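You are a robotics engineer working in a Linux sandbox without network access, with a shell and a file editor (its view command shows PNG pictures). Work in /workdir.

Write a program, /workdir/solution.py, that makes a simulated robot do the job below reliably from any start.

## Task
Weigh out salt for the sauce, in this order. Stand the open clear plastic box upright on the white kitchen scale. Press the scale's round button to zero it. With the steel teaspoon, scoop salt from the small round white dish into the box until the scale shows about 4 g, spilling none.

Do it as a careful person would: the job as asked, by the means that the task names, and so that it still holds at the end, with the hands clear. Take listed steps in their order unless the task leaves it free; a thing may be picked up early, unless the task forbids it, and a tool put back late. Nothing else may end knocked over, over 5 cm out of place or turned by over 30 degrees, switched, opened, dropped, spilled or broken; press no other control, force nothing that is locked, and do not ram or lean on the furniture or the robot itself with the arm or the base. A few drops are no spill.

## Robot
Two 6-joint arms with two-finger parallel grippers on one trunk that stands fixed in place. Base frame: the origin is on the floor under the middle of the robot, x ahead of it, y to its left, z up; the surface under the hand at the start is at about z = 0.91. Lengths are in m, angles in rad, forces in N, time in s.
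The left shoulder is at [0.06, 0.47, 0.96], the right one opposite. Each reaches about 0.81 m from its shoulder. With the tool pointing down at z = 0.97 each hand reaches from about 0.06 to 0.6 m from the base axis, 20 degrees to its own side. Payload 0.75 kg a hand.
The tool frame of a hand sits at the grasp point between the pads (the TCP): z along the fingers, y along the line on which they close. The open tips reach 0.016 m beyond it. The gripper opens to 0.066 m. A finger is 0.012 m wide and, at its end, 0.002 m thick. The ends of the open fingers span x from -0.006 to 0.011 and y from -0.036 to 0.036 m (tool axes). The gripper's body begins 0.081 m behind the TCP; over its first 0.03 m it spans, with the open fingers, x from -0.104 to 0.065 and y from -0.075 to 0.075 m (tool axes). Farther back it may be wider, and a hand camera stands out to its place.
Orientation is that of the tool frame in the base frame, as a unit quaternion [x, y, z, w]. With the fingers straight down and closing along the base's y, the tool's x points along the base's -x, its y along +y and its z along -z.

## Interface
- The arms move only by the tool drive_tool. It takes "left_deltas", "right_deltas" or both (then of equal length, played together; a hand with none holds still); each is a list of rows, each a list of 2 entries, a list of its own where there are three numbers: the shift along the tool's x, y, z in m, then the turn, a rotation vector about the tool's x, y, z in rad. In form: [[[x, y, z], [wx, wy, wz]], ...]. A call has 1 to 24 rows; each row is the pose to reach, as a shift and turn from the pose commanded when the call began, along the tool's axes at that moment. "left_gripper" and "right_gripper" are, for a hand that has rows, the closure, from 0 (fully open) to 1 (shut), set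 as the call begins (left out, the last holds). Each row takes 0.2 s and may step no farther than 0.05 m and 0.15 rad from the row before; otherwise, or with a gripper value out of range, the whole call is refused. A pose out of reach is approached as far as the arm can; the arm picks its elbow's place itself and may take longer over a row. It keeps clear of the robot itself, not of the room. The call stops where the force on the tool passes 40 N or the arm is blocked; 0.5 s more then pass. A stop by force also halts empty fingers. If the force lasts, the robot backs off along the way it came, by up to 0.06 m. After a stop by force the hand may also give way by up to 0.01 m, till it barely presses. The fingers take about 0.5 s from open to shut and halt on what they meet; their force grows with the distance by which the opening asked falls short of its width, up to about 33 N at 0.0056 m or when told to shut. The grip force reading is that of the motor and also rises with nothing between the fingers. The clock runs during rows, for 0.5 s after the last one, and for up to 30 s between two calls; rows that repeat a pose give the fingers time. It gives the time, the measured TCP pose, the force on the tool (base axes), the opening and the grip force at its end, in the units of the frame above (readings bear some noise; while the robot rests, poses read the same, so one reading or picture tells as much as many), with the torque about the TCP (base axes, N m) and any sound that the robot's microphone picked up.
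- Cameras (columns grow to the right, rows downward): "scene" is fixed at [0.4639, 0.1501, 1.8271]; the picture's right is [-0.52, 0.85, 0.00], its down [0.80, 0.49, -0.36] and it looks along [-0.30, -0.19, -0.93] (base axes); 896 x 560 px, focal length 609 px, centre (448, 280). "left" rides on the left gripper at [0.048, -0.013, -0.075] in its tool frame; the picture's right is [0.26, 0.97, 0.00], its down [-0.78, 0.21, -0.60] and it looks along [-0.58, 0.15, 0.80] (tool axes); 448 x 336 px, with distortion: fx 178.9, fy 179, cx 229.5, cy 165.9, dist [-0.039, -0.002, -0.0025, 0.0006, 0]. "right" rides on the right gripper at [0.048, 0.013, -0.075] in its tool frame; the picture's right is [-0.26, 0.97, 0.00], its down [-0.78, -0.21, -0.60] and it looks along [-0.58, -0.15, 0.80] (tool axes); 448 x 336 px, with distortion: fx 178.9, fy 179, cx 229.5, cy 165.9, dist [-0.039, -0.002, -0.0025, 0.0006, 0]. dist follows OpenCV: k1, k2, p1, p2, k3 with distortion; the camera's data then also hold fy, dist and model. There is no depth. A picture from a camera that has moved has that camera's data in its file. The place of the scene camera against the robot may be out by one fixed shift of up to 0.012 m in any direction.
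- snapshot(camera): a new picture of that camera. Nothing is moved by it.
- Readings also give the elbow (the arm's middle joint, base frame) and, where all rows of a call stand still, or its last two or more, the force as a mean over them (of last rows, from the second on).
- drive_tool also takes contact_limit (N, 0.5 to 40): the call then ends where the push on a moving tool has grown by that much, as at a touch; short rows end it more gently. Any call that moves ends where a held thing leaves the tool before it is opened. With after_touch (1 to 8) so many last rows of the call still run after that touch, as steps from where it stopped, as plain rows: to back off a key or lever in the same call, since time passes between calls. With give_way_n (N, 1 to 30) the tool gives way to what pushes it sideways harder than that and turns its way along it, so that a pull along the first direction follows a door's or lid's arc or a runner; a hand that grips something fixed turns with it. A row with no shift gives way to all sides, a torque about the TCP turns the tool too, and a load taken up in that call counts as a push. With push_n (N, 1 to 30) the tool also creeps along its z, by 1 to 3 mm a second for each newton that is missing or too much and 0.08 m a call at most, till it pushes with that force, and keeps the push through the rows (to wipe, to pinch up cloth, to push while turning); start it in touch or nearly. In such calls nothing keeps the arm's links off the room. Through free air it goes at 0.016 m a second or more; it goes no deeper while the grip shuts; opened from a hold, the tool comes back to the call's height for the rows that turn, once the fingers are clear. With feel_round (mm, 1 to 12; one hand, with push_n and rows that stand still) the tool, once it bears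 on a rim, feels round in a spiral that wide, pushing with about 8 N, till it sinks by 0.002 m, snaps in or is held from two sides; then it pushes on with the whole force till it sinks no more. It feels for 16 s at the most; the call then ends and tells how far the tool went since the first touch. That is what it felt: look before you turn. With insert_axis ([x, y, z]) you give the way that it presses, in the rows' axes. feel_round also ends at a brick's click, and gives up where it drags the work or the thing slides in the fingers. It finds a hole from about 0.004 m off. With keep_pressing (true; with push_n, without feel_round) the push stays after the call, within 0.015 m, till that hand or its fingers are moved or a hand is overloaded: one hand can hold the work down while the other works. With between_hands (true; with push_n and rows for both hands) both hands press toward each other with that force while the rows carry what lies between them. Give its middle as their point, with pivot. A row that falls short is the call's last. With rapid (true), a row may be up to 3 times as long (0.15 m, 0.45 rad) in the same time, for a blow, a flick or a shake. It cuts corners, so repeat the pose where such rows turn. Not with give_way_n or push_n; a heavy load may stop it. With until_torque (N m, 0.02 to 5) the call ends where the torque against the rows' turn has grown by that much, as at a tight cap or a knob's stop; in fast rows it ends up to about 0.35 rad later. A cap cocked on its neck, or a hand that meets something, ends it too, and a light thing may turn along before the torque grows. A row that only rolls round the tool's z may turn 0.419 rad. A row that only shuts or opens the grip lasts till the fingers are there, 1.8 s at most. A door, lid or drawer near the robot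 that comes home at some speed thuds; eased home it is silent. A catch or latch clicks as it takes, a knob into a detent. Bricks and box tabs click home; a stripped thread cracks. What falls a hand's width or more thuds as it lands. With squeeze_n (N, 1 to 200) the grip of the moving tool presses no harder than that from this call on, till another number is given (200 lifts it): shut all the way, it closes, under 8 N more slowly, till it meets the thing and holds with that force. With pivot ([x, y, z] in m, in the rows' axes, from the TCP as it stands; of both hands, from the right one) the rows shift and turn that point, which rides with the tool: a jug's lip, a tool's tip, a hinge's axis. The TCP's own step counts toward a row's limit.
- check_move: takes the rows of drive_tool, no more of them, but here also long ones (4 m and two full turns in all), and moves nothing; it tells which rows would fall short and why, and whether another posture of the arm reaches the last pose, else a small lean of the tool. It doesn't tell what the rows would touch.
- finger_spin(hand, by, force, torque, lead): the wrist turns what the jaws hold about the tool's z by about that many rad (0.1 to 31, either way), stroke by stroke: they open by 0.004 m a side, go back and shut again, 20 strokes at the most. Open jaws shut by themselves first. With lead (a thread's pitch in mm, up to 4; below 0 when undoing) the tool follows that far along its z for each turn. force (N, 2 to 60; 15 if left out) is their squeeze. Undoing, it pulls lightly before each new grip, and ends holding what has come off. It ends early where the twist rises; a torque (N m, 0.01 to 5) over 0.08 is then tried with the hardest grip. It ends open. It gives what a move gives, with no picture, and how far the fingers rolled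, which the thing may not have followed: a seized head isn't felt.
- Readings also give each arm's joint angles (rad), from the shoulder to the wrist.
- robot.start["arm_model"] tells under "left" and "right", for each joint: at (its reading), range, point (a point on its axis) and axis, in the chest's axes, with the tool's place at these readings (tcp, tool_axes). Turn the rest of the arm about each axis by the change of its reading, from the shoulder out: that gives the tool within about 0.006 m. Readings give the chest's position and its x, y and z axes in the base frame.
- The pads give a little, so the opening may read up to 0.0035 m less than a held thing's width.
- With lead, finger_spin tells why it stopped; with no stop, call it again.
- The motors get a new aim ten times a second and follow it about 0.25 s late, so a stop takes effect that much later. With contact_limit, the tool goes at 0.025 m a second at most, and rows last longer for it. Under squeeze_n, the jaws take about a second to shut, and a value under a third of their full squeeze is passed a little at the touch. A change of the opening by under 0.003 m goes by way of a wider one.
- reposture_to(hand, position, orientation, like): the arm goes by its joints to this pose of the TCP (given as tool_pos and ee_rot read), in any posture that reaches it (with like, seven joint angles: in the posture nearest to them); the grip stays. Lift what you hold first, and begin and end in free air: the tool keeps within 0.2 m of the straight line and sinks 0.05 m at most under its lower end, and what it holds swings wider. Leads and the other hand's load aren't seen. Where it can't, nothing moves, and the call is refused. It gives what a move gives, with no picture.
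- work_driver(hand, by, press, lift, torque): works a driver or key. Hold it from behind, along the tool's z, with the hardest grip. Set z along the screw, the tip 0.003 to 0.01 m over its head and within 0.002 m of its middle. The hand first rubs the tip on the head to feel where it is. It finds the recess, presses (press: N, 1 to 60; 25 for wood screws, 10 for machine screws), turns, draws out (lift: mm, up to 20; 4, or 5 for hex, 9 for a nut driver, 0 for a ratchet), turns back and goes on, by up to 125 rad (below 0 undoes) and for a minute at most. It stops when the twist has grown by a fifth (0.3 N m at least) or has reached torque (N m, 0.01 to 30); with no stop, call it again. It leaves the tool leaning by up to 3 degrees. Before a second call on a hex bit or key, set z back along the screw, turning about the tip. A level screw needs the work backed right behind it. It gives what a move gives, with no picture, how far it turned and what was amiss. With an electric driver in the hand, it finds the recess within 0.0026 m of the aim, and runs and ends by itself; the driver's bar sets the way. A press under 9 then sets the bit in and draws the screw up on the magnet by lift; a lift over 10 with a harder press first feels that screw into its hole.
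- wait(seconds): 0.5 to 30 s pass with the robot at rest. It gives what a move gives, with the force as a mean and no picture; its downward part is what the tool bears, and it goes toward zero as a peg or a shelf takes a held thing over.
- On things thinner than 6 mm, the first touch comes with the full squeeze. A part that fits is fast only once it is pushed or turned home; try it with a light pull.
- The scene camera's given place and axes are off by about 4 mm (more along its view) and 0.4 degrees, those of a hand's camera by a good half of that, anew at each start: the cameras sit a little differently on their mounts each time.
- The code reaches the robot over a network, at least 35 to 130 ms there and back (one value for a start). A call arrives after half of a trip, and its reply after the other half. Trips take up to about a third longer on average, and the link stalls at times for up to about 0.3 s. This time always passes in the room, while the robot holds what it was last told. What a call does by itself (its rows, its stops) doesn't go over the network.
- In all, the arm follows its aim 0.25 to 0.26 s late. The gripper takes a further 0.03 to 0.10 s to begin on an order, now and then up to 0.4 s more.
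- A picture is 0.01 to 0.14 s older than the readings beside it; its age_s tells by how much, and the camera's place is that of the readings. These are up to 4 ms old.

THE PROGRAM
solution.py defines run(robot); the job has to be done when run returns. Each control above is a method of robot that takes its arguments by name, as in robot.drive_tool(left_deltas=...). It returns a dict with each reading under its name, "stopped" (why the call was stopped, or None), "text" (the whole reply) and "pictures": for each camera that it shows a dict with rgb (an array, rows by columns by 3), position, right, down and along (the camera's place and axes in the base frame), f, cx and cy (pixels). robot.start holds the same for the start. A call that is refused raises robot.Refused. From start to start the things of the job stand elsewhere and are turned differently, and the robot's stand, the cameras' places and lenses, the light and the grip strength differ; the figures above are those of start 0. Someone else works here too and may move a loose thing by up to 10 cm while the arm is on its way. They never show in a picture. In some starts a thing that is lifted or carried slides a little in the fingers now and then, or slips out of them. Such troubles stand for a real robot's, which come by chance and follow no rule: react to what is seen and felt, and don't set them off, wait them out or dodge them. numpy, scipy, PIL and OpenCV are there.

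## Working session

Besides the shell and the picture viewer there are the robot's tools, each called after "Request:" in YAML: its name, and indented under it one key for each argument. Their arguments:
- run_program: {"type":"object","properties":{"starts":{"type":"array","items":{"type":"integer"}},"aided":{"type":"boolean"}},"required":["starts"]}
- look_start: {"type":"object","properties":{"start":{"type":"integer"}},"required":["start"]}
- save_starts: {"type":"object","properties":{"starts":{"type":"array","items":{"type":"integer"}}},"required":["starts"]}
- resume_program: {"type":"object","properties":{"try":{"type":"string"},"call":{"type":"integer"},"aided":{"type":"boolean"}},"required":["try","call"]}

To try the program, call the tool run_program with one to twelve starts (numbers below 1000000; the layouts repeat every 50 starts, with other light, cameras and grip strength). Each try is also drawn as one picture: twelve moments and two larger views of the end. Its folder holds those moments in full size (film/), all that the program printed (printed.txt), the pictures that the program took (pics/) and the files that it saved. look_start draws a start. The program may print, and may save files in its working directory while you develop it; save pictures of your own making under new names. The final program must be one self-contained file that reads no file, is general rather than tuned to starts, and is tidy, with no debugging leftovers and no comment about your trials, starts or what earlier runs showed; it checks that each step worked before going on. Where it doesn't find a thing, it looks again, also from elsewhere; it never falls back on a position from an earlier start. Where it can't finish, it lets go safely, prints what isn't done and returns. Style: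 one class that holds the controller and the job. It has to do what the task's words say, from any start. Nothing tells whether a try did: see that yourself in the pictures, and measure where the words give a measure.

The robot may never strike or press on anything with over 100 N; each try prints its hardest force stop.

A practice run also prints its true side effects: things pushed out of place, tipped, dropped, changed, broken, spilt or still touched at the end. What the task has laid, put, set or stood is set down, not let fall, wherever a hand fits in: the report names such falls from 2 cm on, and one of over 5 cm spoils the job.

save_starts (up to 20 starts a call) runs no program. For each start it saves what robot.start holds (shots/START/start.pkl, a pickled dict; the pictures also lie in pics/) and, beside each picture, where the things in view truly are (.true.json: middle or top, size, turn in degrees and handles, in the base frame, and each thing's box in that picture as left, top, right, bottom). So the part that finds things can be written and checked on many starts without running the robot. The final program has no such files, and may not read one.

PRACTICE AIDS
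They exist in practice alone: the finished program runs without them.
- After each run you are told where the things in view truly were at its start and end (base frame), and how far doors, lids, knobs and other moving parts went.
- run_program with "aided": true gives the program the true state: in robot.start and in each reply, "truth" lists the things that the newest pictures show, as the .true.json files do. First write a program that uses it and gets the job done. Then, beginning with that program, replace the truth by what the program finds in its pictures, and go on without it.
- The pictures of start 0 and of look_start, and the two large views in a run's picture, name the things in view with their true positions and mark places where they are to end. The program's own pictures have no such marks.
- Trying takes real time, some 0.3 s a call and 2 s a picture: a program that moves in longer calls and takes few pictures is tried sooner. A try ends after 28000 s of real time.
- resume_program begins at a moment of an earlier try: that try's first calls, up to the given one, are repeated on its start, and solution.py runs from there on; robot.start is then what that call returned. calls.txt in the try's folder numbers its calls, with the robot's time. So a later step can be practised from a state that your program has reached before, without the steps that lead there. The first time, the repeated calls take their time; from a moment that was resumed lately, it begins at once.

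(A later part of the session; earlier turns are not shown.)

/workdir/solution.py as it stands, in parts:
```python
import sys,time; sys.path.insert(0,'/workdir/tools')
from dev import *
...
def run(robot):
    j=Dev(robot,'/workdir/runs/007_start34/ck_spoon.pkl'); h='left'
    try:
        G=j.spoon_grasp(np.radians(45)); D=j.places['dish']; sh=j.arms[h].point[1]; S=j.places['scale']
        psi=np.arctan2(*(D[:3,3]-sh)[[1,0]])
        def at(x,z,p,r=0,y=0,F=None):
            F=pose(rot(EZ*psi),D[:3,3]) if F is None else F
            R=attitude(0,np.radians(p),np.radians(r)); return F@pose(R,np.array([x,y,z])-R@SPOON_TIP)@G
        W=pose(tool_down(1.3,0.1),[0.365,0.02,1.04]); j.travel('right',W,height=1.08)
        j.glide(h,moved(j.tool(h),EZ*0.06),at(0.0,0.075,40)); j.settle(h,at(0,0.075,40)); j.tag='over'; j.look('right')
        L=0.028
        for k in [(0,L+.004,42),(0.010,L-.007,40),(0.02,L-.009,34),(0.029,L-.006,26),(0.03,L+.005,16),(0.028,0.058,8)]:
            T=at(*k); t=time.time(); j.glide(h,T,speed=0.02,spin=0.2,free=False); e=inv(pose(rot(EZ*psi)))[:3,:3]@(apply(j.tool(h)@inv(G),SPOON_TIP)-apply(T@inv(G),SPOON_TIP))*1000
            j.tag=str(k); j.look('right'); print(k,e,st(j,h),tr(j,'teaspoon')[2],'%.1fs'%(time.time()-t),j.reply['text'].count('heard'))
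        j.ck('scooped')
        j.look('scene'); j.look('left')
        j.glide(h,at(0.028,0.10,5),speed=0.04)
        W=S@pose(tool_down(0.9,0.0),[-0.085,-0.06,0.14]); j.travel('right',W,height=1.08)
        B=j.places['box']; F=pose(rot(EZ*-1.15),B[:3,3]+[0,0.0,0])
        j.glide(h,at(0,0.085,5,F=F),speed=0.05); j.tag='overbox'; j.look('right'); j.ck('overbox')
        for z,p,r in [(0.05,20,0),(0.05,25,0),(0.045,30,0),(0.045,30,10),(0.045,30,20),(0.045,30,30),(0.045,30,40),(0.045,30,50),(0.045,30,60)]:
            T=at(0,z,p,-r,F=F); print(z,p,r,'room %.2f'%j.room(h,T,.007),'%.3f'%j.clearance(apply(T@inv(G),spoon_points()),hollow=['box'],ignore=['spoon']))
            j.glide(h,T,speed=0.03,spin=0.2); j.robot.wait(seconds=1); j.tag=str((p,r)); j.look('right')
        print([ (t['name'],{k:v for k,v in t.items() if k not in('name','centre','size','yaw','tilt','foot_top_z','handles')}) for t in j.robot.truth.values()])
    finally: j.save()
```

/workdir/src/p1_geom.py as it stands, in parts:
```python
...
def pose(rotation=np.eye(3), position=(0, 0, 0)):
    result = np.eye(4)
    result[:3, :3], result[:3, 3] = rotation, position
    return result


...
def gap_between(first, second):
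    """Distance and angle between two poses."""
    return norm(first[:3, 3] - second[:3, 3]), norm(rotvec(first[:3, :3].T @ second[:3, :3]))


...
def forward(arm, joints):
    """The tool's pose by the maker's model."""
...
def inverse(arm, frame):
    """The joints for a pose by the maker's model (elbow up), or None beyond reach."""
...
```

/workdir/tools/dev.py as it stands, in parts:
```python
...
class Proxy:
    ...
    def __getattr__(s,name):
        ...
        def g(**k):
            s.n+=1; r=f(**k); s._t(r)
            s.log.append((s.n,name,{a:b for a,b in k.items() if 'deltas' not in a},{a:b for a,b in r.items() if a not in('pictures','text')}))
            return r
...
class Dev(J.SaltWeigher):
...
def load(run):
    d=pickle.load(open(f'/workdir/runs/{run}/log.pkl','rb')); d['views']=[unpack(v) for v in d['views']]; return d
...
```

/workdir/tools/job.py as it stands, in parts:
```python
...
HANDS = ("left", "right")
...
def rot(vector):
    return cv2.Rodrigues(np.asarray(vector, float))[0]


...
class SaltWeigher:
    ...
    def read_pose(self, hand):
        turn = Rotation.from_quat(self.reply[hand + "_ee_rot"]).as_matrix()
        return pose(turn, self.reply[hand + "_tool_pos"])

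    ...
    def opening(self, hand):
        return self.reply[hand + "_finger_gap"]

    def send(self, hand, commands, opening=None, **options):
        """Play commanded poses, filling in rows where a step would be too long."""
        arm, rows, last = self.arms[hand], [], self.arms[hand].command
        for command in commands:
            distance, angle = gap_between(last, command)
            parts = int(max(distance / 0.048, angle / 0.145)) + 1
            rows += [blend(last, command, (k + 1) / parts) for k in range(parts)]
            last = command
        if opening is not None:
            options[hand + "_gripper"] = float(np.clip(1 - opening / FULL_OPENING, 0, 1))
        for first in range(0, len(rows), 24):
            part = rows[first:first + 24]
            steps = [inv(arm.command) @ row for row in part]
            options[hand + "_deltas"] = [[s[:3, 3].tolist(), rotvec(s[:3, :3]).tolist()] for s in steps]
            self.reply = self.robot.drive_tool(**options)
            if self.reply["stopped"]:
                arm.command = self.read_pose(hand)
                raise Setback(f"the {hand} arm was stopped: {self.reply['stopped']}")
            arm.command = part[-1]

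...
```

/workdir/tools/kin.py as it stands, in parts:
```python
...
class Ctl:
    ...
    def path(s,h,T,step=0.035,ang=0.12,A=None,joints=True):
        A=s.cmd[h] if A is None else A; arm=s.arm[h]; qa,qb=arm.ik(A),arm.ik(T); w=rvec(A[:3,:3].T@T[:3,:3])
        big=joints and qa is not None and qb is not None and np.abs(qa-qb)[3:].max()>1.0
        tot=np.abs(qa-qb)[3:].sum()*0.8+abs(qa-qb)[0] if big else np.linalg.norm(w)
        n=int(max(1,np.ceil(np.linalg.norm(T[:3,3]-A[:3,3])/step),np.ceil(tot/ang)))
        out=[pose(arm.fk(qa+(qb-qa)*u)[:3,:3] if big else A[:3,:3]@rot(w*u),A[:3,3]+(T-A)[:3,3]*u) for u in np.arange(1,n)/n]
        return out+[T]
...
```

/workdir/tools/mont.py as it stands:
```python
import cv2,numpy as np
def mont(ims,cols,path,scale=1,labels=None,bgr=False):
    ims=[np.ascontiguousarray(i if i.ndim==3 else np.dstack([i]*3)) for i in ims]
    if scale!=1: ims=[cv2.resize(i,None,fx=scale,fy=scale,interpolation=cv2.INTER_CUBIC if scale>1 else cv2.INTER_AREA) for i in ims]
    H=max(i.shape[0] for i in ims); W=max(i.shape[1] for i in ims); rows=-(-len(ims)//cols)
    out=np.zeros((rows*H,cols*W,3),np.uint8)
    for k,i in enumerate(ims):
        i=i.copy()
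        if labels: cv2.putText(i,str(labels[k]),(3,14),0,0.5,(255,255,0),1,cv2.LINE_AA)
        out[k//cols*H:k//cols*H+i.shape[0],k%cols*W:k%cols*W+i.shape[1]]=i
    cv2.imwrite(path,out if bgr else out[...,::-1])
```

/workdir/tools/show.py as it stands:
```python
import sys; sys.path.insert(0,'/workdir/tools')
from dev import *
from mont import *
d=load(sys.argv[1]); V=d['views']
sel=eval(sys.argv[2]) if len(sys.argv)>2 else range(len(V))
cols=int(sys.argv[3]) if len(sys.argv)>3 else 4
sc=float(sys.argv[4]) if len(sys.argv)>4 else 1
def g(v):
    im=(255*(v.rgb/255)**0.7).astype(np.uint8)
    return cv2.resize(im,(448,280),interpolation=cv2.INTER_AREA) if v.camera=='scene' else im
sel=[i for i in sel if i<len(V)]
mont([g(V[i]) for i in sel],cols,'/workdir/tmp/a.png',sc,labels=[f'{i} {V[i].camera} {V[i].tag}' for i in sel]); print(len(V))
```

```bash
cd /workdir; cat > tools/dry.py <<'E'
import sys,pickle,os,runpy,copy; sys.path.insert(0,'/workdir/tools')
import dev
from dev import *
class Fake:
    class Refused(Exception): pass
    def __init__(s,i):
        s.start=pickle.load(open(f'/workdir/shots/{i}/start.pkl','rb')); s.j=None
        import json; th={}
        for c in ['scene','left','right']:
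            for t in json.load(open(f'/workdir/shots/{i}/pics/000_{c}.true.json'))['things']: th.setdefault(t['name'],t)
        s.th=list(th.values())
    def rep(s):
        r=dict(s.j.reply); r['stopped']=None; r['pictures']={}; r['truth']=[]; return r
    def drive_tool(s,**k):
        r=s.rep()
        for h in HANDS:
            if h+'_deltas' in k:
                a=s.j.arms[h]; last=np.eye(4)
                for d,w in k[h+'_deltas']:
                    T=pose(rot(w),d); g=gap_between(last,T); assert g[0]<=.05 and g[1]<=.15; last=T
                T=a.command@last; q=inverse(a,T)
                if q is not None: T=forward(a,q+a.lag.mean(0))
                r[h+'_tool_pos']=T[:3,3].tolist(); r[h+'_ee_rot']=Rotation.from_matrix(T[:3,:3]).as_quat().tolist()
                if h+'_gripper' in k: r[h+'_finger_gap']=max(.0065,.066*(1-k[h+'_gripper']))
        return r
    def wait(s,**k): return s.rep()
    def snapshot(s,camera):
        p=dict(s.start['pictures'][camera])
        if camera!='scene':
            T=s.j.read_pose(camera)@s.j.arms[camera].mount; p.update(position=T[:3,3],right=T[:3,0],down=T[:3,1],along=T[:3,2])
        return dict(pictures={camera:p},truth=[],text='')
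f=Fake(int(sys.argv[1])); init=Dev.__init__
def init2(s,*a,**k): init(s,*a,**k); f.j=s; s.locate=lambda v:False; s.ck=lambda n:None; s.save=lambda:None
Dev.__init__=init2
runpy.run_path('/workdir/solution.py')['run'](f)
E
sed -i 's/W=pose(tool_down(1.3,0.1),\[0.365,0.02,1.04\])/W=pose(tool_down(1.15,0.3),[0.355,0.015,1.02])/' solution.py; python3 tools/dry.py 34 2>&1 | cut -c1-150
```

```text
(0, 0.032, 42) [ 0.2 -0.8  0.1] gap 0.0065 f 33 F [-2.6, 6.5, -2.2] 0 0.0s 0
(0.01, 0.021, 40) [ 0.2 -0.8  0.1] gap 0.0065 f 33 F [-2.6, 6.5, -2.2] 0 0.0s 0
(0.02, 0.019000000000000003, 34) [ 0.2 -0.8  0.1] gap 0.0065 f 33 F [-2.6, 6.5, -2.2] 0 0.0s 0
(0.029, 0.022, 26) [ 0.2 -0.8  0.1] gap 0.0065 f 33 F [-2.6, 6.5, -2.2] 0 0.0s 0
(0.03, 0.033, 16) [ 0.2 -0.8  0.2] gap 0.0065 f 33 F [-2.6, 6.5, -2.2] 0 0.0s 0
(0.028, 0.058, 8) [ 0.2 -0.8  0.2] gap 0.0065 f 33 F [-2.6, 6.5, -2.2] 0 0.0s 0
0.05 20 0 room 0.71 0.012
0.05 25 0 room 1.00 0.013
0.045 30 0 room 1.00 0.013
0.045 30 10 room 1.00 0.014
0.045 30 20 room 1.00 0.015
0.045 30 30 room 1.00 0.016
0.045 30 40 room 1.00 0.016
0.045 30 50 room 1.00 0.016
0.045 30 60 room 1.00 0.016
[('food box', {}), ('kitchen scale pan', {'top': [0.418, -0.03, 0.928]}), ('kitchen scale tare button', {'moves': 'slides', 'axis': [0.0, 0.0, -1.0], 
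```

Request:
resume_program:
  try: "007_start34"
  call: 94
  aided: true

```text
start 34: the program ran to its end; ended at 255 s after 51 calls; force stops 0; side effects: teaspoon tipped; teaspoon is still touched; picture: runs/009_start34/film.png
truly, at the start (base frame, m): food box middle [0.313, -0.238, 0.94], turned -177.0 degrees; kitchen scale pan top [0.418, -0.03, 0.928], turned -90.0 degrees; kitchen scale tare button middle [0.314, -0.085, 0.929], slid to -0.0 (shut 0.0, open 0.002); teaspoon middle [0.322, 0.277, 0.917], turned 13.0 degrees; salt dish middle [0.398, 0.122, 0.933], turned 11.0 degrees; kitchen scale middle [0.4, -0.03, 0.919], turned -90.0 degrees; top sink unit drawer middle [0.475, -0.08, 0.788], slid to 0.0 (shut 0.0, open 0.475); dish brush middle [0.648, -0.13, 0.93], turned -85.0 degrees
truly, at the end (base frame, m): food box middle [0.423, -0.035, 0.958], turned -91.0 degrees; kitchen scale pan top [0.418, -0.03, 0.928], turned -90.0 degrees; kitchen scale tare button middle [0.314, -0.085, 0.929], slid to -0.0 (shut 0.0, open 0.002); teaspoon middle [0.391, 0.031, 1.005], turned -67.0 degrees; salt dish middle [0.398, 0.122, 0.933], turned 11.0 degrees; kitchen scale middle [0.4, -0.03, 0.919], turned -90.0 degrees; lid middle [0.7, 0.15, 0.919], turned -90.0 degrees; dish brush middle [0.648, -0.13, 0.93], turned -85.0 degrees; sponge middle [0.748, 0.03, 0.926]; washing-up liquid middle [0.758, -0.11, 1.022], turned -90.0 degrees
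truly, parts that move: kitchen scale tare button slides from 0 (shut) to 2 (open) mm: -0 at the start, -0 to -0 on the way, -0 at the end; top sink unit drawer slides from 0 (shut) to 475 (open) mm: 0 at the start, 0 to 0 on the way, 0 at the end
(0, 0.032, 42) [-0.2 -0.5 -4.8] gap 0.0065 f 33 F [5.1, -5.0, 0.5] 43 8.8s 0
(0.01, 0.021, 40) [-0.1 -0.7 -1. ] gap 0.0065 f 33 F [-1.9, 0.6, -3.6] 41 14.4s 0
(0.02, 0.019000000000000003, 34) [ 0.5 -0.5  0.6] gap 0.0065 f 33 F [0.2, -0.9, -0.1] 34 19.3s 0
(0.029, 0.022, 26) [-0.  -0.8  1.5] gap 0.0065 f 33 F [6.4, -5.5, 3.9] 26 21.7s 0
(0.03, 0.033, 16) [-0.8 -1.   2.1] gap 0.0065 f 33 F [-0.7, 3.1, -2.1] 16 18.2s 0
(0.028, 0.058, 8) [-0.9 -0.6  1.9] gap 0.0065 f 33 F [0.0, 0.6, -1.5] 8 6.0s 0
ck scooped 112
ck overbox 118
0.05 20 0 room 0.71 0.012
0.05 25 0 room 1.00 0.013
0.045 30 0 room 1.00 0.013
0.045 30 10 room 1.00 0.014
0.045 30 20 room 1.00 0.015
0.045 30 30 room 1.00 0.016
0.045 30 40 room 1.00 0.016
0.045 30 50 room 1.00 0.016
0.045 30 60 room 1.00 0.016
[('food box', {}), ('kitchen scale pan', {'top': [0.418, -0.03, 0.928]}), ('kitchen scale tare button', {'moves': 'slides', 'axis': [0.0, 0.0, -1.0], 'now': -0.0, 'shut_open': [0.0, 0.002]}), ('teaspoon', {}), ('salt dish', {}), ('kitchen scale', {}), ('top sink unit drawer', {'moves': 'slides', 'axis': [-1.0, 0.0, 0.0], 'now': 0.0, 'shut_open': [0.0, 0.475]}), ('dish brush', {}), ('tap spout', {'moves': 'turns', 'axis': [0.0, 0.0, 1.0], 'pivot': [0.778, 0.575, 1.002], 'now': 0.0, 'shut_open': [0.0, 60.0]}), ('lid', {}), ('sponge', {'corners': [[0.785, -0.009, 0.939], [0.77, 0.079, 0.939], [0.711, 0.069, 0.913], [0.726, -0.02, 0.939]], 'top_z': 0.943}), ('washing-up liquid', {}), ('tap lever', {'moves': 'turns', 'axis': [0.0, -1.0, 0.0], 'pivot': [0.778, 0.529, 0.962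], 'now': 0.0, 'shut_open': [0.0, 40.0]})]
```

```bash
cd /workdir && ls && ls runs src tools && python3 tools/show.py 009_start34 "range(0,20)" 4 && cat solution.py
```

```text
pics
runs
shots
solution.py
src
start0
tmp
tools
runs:
003_start0
004_start1
004_start4
004_start9
005_start9
006_start9
007_start34
008_start34
009_start34

src:
p0_head.py
p1_geom.py
p2_cam.py
p3_misc.py
p5_ctl.py
p6_plan.py

tools:
__pycache__
build.sh
dev.py
dry.py
job.py
kin.py
mont.py
show.py
summ.py
t1.py
t2.py
t3.py
t4.py
vis.py
19
import sys,time; sys.path.insert(0,'/workdir/tools')
from dev import *
np.set_printoptions(precision=1,suppress=True,linewidth=170)
def run(robot):
    j=Dev(robot,'/workdir/runs/007_start34/ck_spoon.pkl'); h='left'
    try:
        G=j.spoon_grasp(np.radians(45)); D=j.places['dish']; sh=j.arms[h].point[1]; S=j.places['scale']
        psi=np.arctan2(*(D[:3,3]-sh)[[1,0]])
        def at(x,z,p,r=0,y=0,F=None):
            F=pose(rot(EZ*psi),D[:3,3]) if F is None else F
            R=attitude(0,np.radians(p),np.radians(r)); return F@pose(R,np.array([x,y,z])-R@SPOON_TIP)@G
        W=pose(tool_down(1.15,0.3),[0.355,0.015,1.02]); j.travel('right',W,height=1.08)
        j.glide(h,moved(j.tool(h),EZ*0.06),at(0.0,0.075,40)); j.settle(h,at(0,0.075,40)); j.tag='over'; j.look('right')
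        L=0.028
        for k in [(0,L+.004,42),(0.010,L-.007,40),(0.02,L-.009,34),(0.029,L-.006,26),(0.03,L+.005,16),(0.028,0.058,8)]:
            T=at(*k); t=time.time(); j.glide(h,T,speed=0.02,spin=0.2,free=False); e=inv(pose(rot(EZ*psi)))[:3,:3]@(apply(j.tool(h)@inv(G),SPOON_TIP)-apply(T@inv(G),SPOON_TIP))*1000
            j.tag=str(k); j.look('right'); print(k,e,st(j,h),tr(j,'teaspoon')[2],'%.1fs'%(time.time()-t),j.reply['text'].count('heard'))
        j.ck('scooped')
        j.look('scene'); j.look('left')
        j.glide(h,at(0.028,0.10,5),speed=0.04)
        W=S@pose(tool_down(0.9,0.0),[-0.085,-0.06,0.14]); j.travel('right',W,height=1.08)
        B=j.places['box']; F=pose(rot(EZ*-1.15),B[:3,3]+[0,0.0,0])
        j.glide(h,at(0,0.085,5,F=F),speed=0.05); j.tag='overbox'; j.look('right'); j.ck('overbox')
        for z,p,r in [(0.05,20,0),(0.05,25,0),(0.045,30,0),(0.045,30,10),(0.045,30,20),(0.045,30,30),(0.045,30,40),(0.045,30,50),(0.045,30,60)]:
            T=at(0,z,p,-r,F=F); print(z,p,r,'room %.2f'%j.room(h,T,.007),'%.3f'%j.clearance(apply(T@inv(G),spoon_points()),hollow=['box'],ignore=['spoon']))
            j.glide(h,T,speed=0.03,spin=0.2); j.robot.wait(seconds=1); j.tag=str((p,r)); j.look('right')
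        print([ (t['name'],{k:v for k,v in t.items() if k not in('name','centre','size','yaw','tilt','foot_top_z','handles')}) for t in j.robot.truth.values()])
    finally: j.save()
```

```bash
cd /workdir && cat src/p0_head.py src/p1_geom.py src/p2_cam.py src/p3_misc.py
```

```text
"""Weigh about 4 g of salt into the clear box on the kitchen scale.

The arms' readings are several degrees off, so every hand picture is matched
against the scene picture on the counter's speckled top, and the joint offsets
and camera mounts are fitted to these matches. All poses below are true poses
in the base frame, as 4 x 4 matrices.
"""
from types import SimpleNamespace as Record

import cv2
import numpy as np
from numpy.linalg import inv, norm
from scipy.optimize import least_squares, minimize
from scipy.spatial.transform import Rotation

HANDS = ("left", "right")
JOINTS = [0, 1, 3, 4, 5, 6]            # the readings that belong to real joints
EX, EY, EZ = np.eye(3)
COUNTER = 0.91

# How far each joint stays behind its aim when it rises (row 0) or falls (row 1).
FRICTION_LAG = np.radians([[-0.2, -0.6, -0.3, -0.1, -0.15, -0.3],
                           [0.0, 1.2, 0.45, 0.3, 0.35, 0.05]])
# Expected size of the errors: joint offsets, camera mount, arm's foot; scene camera.
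ARM_SPREAD = np.r_[[0.03, 0.03, 0.03, 0.05, 0.05, 0.05], [0.002] * 3, [0.003] * 3,
                   [0.001] * 3, [0.001] * 3]
SCENE_SPREAD = np.r_[[0.008] * 3, [0.006] * 3]
KEPT_FIRST, KEPT_LAST = 6, 10          # pictures whose matches stay in the fit

ROW_TIME = 0.2
FULL_OPENING, BOX_OPENING, SPOON_OPENING = 0.066, 0.030, 0.030
SPOON_HOLD = -0.030
TRAVEL_HEIGHT = 1.09
# The left hand's poses for the survey (x, y, z, yaw, lean, roll); the right one mirrors them.
SURVEY_POSES = [(0.33, 0.24, 1.10, 0.0, -0.25, 0.0), (0.36, 0.10, 1.09, -0.9, 0.1, 0.2),
                (0.44, 0.14, 1.09, -2.0, 0.0, 0.3), (0.47, 0.26, 1.09, -0.3, 0.2, -0.2),
                (0.45, 0.24, 1.08, 1.2, -0.1, -0.3), (0.36, 0.22, 1.08, -2.9, -0.2, 0.0)]

# The things: rounded rectangles in their own frames, whose origin lies under their middle.
SHAPES = {
    "scale": Record(half_x=0.110, half_y=0.085, corner=0.015, height=0.018),
    "box": Record(half_x=0.080, half_y=0.0445, corner=0.021, height=0.061, wall=0.008),
    "dish": Record(half_x=0.0445, half_y=0.0445, corner=0.0445, height=0.046, wall=0.0055),
    "spoon": Record(half_x=0.070, half_y=0.014, corner=0.014, height=0.014),
}
PAN = np.array([0.018, 0.0, 0.018])    # on the scale, whose x points away from the display
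BUTTON = np.array([-0.086, -0.055, 0.021])
DISPLAY = np.array([-0.086, 0.0, 0.018])
# The spoon's x points to its bowl. The handle: x, half width, height.
HANDLE = np.array([[-0.070, 0.002, 0.002], [-0.066, 0.0044, 0.0018], [-0.055, 0.0047, 0.0018],
                   [-0.040, 0.0044, 0.0033], [-0.020, 0.0036, 0.0068], [0.0, 0.0027, 0.0105],
                   [0.015, 0.0022, 0.0127], [0.024, 0.0026, 0.0112]])
BOWL_MIDDLE = np.array([0.0475, 0.0, 0.0098])
BOWL_SIZE = np.array([0.0225, 0.0145, 0.0095])
SPOON_TIP = BOWL_MIDDLE + EX * BOWL_SIZE
FINGER_END = np.array([0.005, 0.0, 0.015])      # in the tool's frame: the middle of the end
FINGER_HEEL = np.array([0.011, 0.0, 0.015])     # and its corner on the camera's side


# ---------------------------------------------------------------- geometry

def rot(vector):
    return cv2.Rodrigues(np.asarray(vector, float))[0]


def rotvec(matrix):
    return Rotation.from_matrix(matrix).as_rotvec()


def pose(rotation=np.eye(3), position=(0, 0, 0)):
    result = np.eye(4)
    result[:3, :3], result[:3, 3] = rotation, position
    return result


def small_pose(six):
    return pose(rot(six[3:]), six[:3])


def moved(frame, shift):
    return pose(frame[:3, :3], frame[:3, 3] + shift)


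def apply(frame, points):
    return np.asarray(points) @ frame[:3, :3].T + frame[:3, 3]


def unit(vector):
    return np.asarray(vector) / norm(vector, axis=-1, keepdims=True)


def wrap(angle):
    return (angle + np.pi) % (2 * np.pi) - np.pi


def nearest_rotation(matrix):
    u, _, v = np.linalg.svd(matrix)
    return u @ v


def angle_about(axis, first, second):
    """The turn about the axis that brings the first vector over the second."""
    across = first @ second - (axis @ first) * (axis @ second)
    return np.arctan2(axis @ np.cross(first, second), across)


def attitude(yaw, pitch=0.0, roll=0.0):
    """Axes whose x heads along yaw, dips by pitch and is rolled about itself."""
    return rot(EZ * yaw) @ rot(EY * pitch) @ rot(EX * roll)


def tool_down(yaw, lean=0.0, roll=0.0):
    """Tool axes: fingers down and leaning toward yaw, the way the hand camera looks."""
    return rot(EZ * yaw) @ rot(EX * roll) @ rot(-EY * lean) @ np.diag([-1.0, 1.0, -1.0])


def heading(frame):
    return np.arctan2(frame[1, 0], frame[0, 0])


def gap_between(first, second):
    """Distance and angle between two poses."""
    return norm(first[:3, 3] - second[:3, 3]), norm(rotvec(first[:3, :3].T @ second[:3, :3]))


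def blend(first, second, share):
    turn = rotvec(first[:3, :3].T @ second[:3, :3])
    return pose(first[:3, :3] @ rot(turn * share), first[:3, 3] + (second - first)[:3, 3] * share)


def forward(arm, joints):
    """The tool's pose by the maker's model."""
    frame = np.eye(4)
    for axis, point, angle in zip(arm.axis, arm.point, joints - arm.at):
        turn = rot(axis * angle)
        frame = frame @ pose(turn, point - turn @ point)
    return frame @ arm.home


def inverse(arm, frame):
    """The joints for a pose by the maker's model (elbow up), or None beyond reach."""
    shoulder, elbow, wrist = arm.point[[1, 2, 4]]
    upper, fore, axis = elbow - shoulder, wrist - elbow, arm.axis
    reach = apply(frame @ inv(arm.home), wrist) - shoulder
    bend = (reach @ reach - upper @ upper - fore @ fore) / (2 * norm(upper) * norm(fore))
    if abs(bend) > 1:
        return None
    a = angle_about(axis[0], upper + fore, reach)
    c = np.arccos(bend) - angle_about(axis[2], upper, fore)
    b = angle_about(axis[1], upper + rot(axis[2] * c) @ fore, rot(-axis[0] * a) @ reach)
    rest = (rot(axis[0] * a) @ rot(axis[1] * b) @ rot(axis[2] * c)).T @ frame[:3, :3]
    fingers = arm.home[:3, 2]
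    e = np.arccos(np.clip(unit(fore) @ rest[:, 2], -1, 1)) - angle_about(axis[4], fore, fingers)
    d = angle_about(axis[3], rot(axis[4] * e) @ fingers, rest[:, 2])
    f = angle_about(axis[5], arm.home[:3, 0], (rot(axis[3] * d) @ rot(axis[4] * e)).T @ rest[:, 0])
    return wrap(arm.at + [a, b, c, d, e, f])


def true_tool(arm, joints, errors=None):
    errors = arm.errors if errors is None else errors
    return small_pose(errors[12:]) @ forward(arm, joints + errors[:6])


def true_camera(arm, joints, errors=None):
    errors = arm.errors if errors is None else errors
    return true_tool(arm, joints, errors) @ small_pose(errors[6:12]) @ arm.mount


def joints_for(arm, frame, margin=0.05):
    """The readings at which the tool truly has this pose, or None if too near a limit."""
    joints = inverse(arm, inv(small_pose(arm.errors[12:])) @ frame)
    if joints is None:
        return None
    joints = joints - arm.errors[:6]
    return joints if joint_room(arm, joints) >= margin else None


def joint_room(arm, joints):
    """The angle to the nearest joint limit, the stretched elbow or the straight wrist."""
    return min((joints - arm.range[:, 0]).min(), (arm.range[:, 1] - joints).min(),
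               joints[2] - 0.3, joints[4] - 0.2)


# ----------------------------------------------------------------- cameras

def make_view(picture):
    axes = nearest_rotation(np.c_[picture["right"], picture["down"], picture["along"]])
    lens = np.array([[picture["f"], 0, picture["cx"] - 0.5],
                     [0, picture.get("fy", picture["f"]), picture["cy"] - 0.5], [0, 0, 1.0]])
    given = pose(axes, picture["position"])
    rgb = np.asarray(picture["rgb"], np.float32)
    return Record(rgb=rgb, given=given, frame=given, lens=lens, free=np.ones(rgb.shape[:2], np.float32),
                  dist=np.array(picture.get("dist", np.zeros(5)), float))


def project(view, points, frame=None):
    """Pixels of base-frame points; what is behind or far beside the lens falls outside."""
    frame = view.frame if frame is None else frame
    local = (np.asarray(points) - frame[:3, 3]) @ frame[:3, :3]
    depth = np.maximum(local[..., 2], 1e-4)
    x, y = local[..., 0] / depth, local[..., 1] / depth
    outside = (x * x + y * y > 4.5) | (depth < 0.005)
    r2 = np.minimum(x * x + y * y, 4.5)
    k1, k2, p1, p2, k3 = view.dist
    radial = 1 + r2 * (k1 + r2 * (k2 + r2 * k3))
    bent = np.stack([x * radial + 2 * p1 * x * y + p2 * (r2 + 2 * x * x),
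                     y * radial + 2 * p2 * x * y + p1 * (r2 + 2 * y * y)], -1)
    return np.where(outside[..., None], -1e3, bent * view.lens[[0, 1], [0, 1]] + view.lens[:2, 2])


def lens_rays(view, pixels):
    flat = cv2.undistortPointsIter(np.asarray(pixels, float).reshape(-1, 1, 2), view.lens, view.dist,
                                   None, None, (cv2.TERM_CRITERIA_COUNT, 20, 0)).reshape(-1, 2)
    return np.c_[flat, np.ones(len(flat))]


def on_plane(frame, rays, height):
    rays = rays @ frame[:3, :3].T
    return frame[:3, 3] + rays * ((height - frame[2, 3]) / rays[:, 2:])


def grid(frame, half_x, half_y, step):
    """Points that cover the frame's x-y plane, rows along its x."""
    x, y = (step * np.arange(-round(half / step), round(half / step) + 1) for half in (half_x, half_y))
    return apply(frame, np.stack(np.broadcast_arrays(x[:, None], y[None, :], 0.0), -1))


def sample(view, points, image=None):
    """The picture's values at base-frame points, and whether each is in free sight."""
    pixels = project(view, points).astype(np.float32)
    flat = pixels.reshape(-1, pixels.shape[-2], 2)
    image = view.rgb if image is None else image
    values = cv2.remap(image, flat, None, cv2.INTER_LINEAR, borderMode=cv2.BORDER_REPLICATE)
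    seen = cv2.remap(view.free, flat, None, cv2.INTER_LINEAR) > 0.99
    return values.reshape(pixels.shape[:-1] + image.shape[2:]), seen.reshape(pixels.shape[:-1])


def smooth(image, sigma, seen=None):
    if seen is None:
        return cv2.GaussianBlur(image, (0, 0), sigma)
    weight = seen.astype(np.float32)
    return smooth(image * weight, sigma) / (smooth(weight, sigma) + 1e-4)


def speckle(rgb, seen):
    """The fine texture, freed of light and shade, and its strength."""
    grey = np.log(rgb.mean(2) + 8)
    fine = smooth(grey, 1.0, seen) - smooth(grey, 4.0, seen)
    strength = np.sqrt(smooth(fine * fine, 7.0, seen))
    return (fine / (strength + 0.03) * seen).astype(np.float32), strength * seen


def match_counter(view, scene, search):
    """Pixels of a hand picture and the counter's points that the scene picture has for them."""
    step, half = 0.00125, 12
    height = view.frame[2, 3] - COUNTER
    span = min(2.0 * height + 0.03, 0.36)
    border = span + search * step
    points = grid(pose(position=[*view.frame[:2, 3], COUNTER]), border, border, step)
    rgb, seen = sample(view, points)
    seen &= norm(points[..., :2] - view.frame[:2, 3], axis=-1) < span
    near, strength = speckle(rgb, seen)
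    far, _ = speckle(*sample(scene, points))
    whole = cv2.erode(seen.astype(np.uint8), np.ones((2 * half + 1,) * 2)) > 0
    reach = half + search
    pairs = []
    for i in range(reach, len(points) - reach, half):
        for j in range(reach, len(points) - reach, half):
            if not whole[i, j] or strength[i, j] < 0.03:
                continue
            score = cv2.matchTemplate(far[i - reach:i + reach + 1, j - reach:j + reach + 1],
                                      near[i - half:i + half + 1, j - half:j + half + 1],
                                      cv2.TM_CCOEFF_NORMED)
            a, b = np.unravel_index(score.argmax(), score.shape)
            if score[a, b] > 0.5 and 0 < a < 2 * search and 0 < b < 2 * search:
                shift = [a - search + summit(score[a - 1:a + 2, b]),
                         b - search + summit(score[a, b - 1:b + 2]), 0]
                pairs.append([points[i, j], points[i, j] + step * np.array(shift)])
    if len(pairs) < 15:
        return None
    pairs = np.array(pairs)
    _, agree = cv2.findHomography(pairs[:, 0, :2] / step, pairs[:, 1, :2] / step, cv2.RANSAC,
                                  2.0 if search > 10 else 0.9, maxIters=4000)
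    pairs = pairs[agree.ravel() > 0]
    return (project(view, pairs[:, 0]), pairs[:, 1]) if len(pairs) >= 15 else None


def summit(three):
    """Where a parabola through three samples peaks, from the middle one."""
    return 0.5 * (three[0] - three[2]) / (three[0] - 2 * three[1] + three[2] - 1e-9)


def fit_camera(view, pixels, points, spread):
    """The camera's pose that fits the matches, held near its present one."""
    def misfit(six):
        errors = project(view, points, view.frame @ small_pose(six * spread)) - pixels
        return np.r_[errors.ravel() / 0.5, six]
    return view.frame @ small_pose(least_squares(misfit, np.zeros(6), loss="soft_l1").x * spread)


# ------------------------------------------------------------------ shapes

def eased(distance, angle, speed, spin):
    """Shares of a move, one for each row, slow at both ends."""
    count = int(max(distance / speed, angle / spin) / ROW_TIME) + 1
    shares = np.arange(1, count + 1) / count
    return shares - 0.5 * np.sin(2 * np.pi * shares) / (2 * np.pi)


def outline_distance(points, shape):
    """Signed distance, seen from above, from a rounded rectangle (negative inside)."""
    beyond = np.abs(points[..., :2]) - (np.array([shape.half_x, shape.half_y]) - shape.corner)
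    return norm(np.maximum(beyond, 0), axis=-1) + np.minimum(beyond.max(-1), 0) - shape.corner


def block(near, far, spacing=0.015):
    """Points in a tapered block between two cuts, each (z, x from, x to, y from, y to)."""
    cuts = np.linspace(near, far, int(abs(near[0] - far[0]) / spacing) + 2)
    return np.array([[x, y, z] for z, x0, x1, y0, y1 in cuts
                     for x in np.linspace(x0, x1, int((x1 - x0) / spacing) + 2)
                     for y in np.linspace(y0, y1, int((y1 - y0) / spacing) + 2)])


FINGER = np.vstack([block((0.015, -0.001, 0.011, 0.0, 0.003), (-0.035, -0.025, 0.021, 0.004, 0.024)),
                    block((-0.035, -0.025, 0.021, 0.004, 0.024), (-0.072, -0.042, 0.028, 0.007, 0.032))])
HAND_BODY = np.vstack([block((z0, *sides), (z1, *sides), 0.025) for z0, z1, *sides in [
    (-0.075, -0.12, -0.04, 0.028, -0.08, 0.08), (-0.08, -0.105, 0.035, 0.066, -0.028, 0.028),
    (-0.09, -0.15, -0.12, -0.05, -0.025, 0.025), (-0.12, -0.23, -0.04, 0.03, -0.04, 0.04)]])


def finger_points(opening):
    one = FINGER + EY * opening / 2
    return np.vstack([one, one * [1, -1, 1]])


def spoon_outline(count=40):
    """Points round the spoon's edge, in the frame of the spoon lying on the counter."""
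    x = np.linspace(HANDLE[0, 0], HANDLE[-1, 0], count)
    side = np.c_[x, np.interp(x, HANDLE[:, 0], HANDLE[:, 1]), np.interp(x, HANDLE[:, 0], HANDLE[:, 2])]
    turn = np.linspace(2.9, -2.9, count)
    rim = BOWL_MIDDLE + np.c_[np.cos(turn), np.sin(turn), 0 * turn] * BOWL_SIZE
    return np.vstack([side, rim, side[::-1] * [1, -1, 1]])


def spoon_points():
    """The spoon's edge and the underside of its bowl."""
    edge = spoon_outline(24)
    rim = edge[24:48] - BOWL_MIDDLE
    return np.vstack([edge] + [BOWL_MIDDLE + rim * share - EZ * BOWL_SIZE * (1 - share ** 2)
                               for share in (0.0, 0.4, 0.7)])


def finger_mask(view, tool, opening):
    """1 where the hand's own fingers leave the picture free."""
    mask = np.ones(view.rgb.shape[:2], np.float32)
    return mask


class Setback(Exception):
    pass
```

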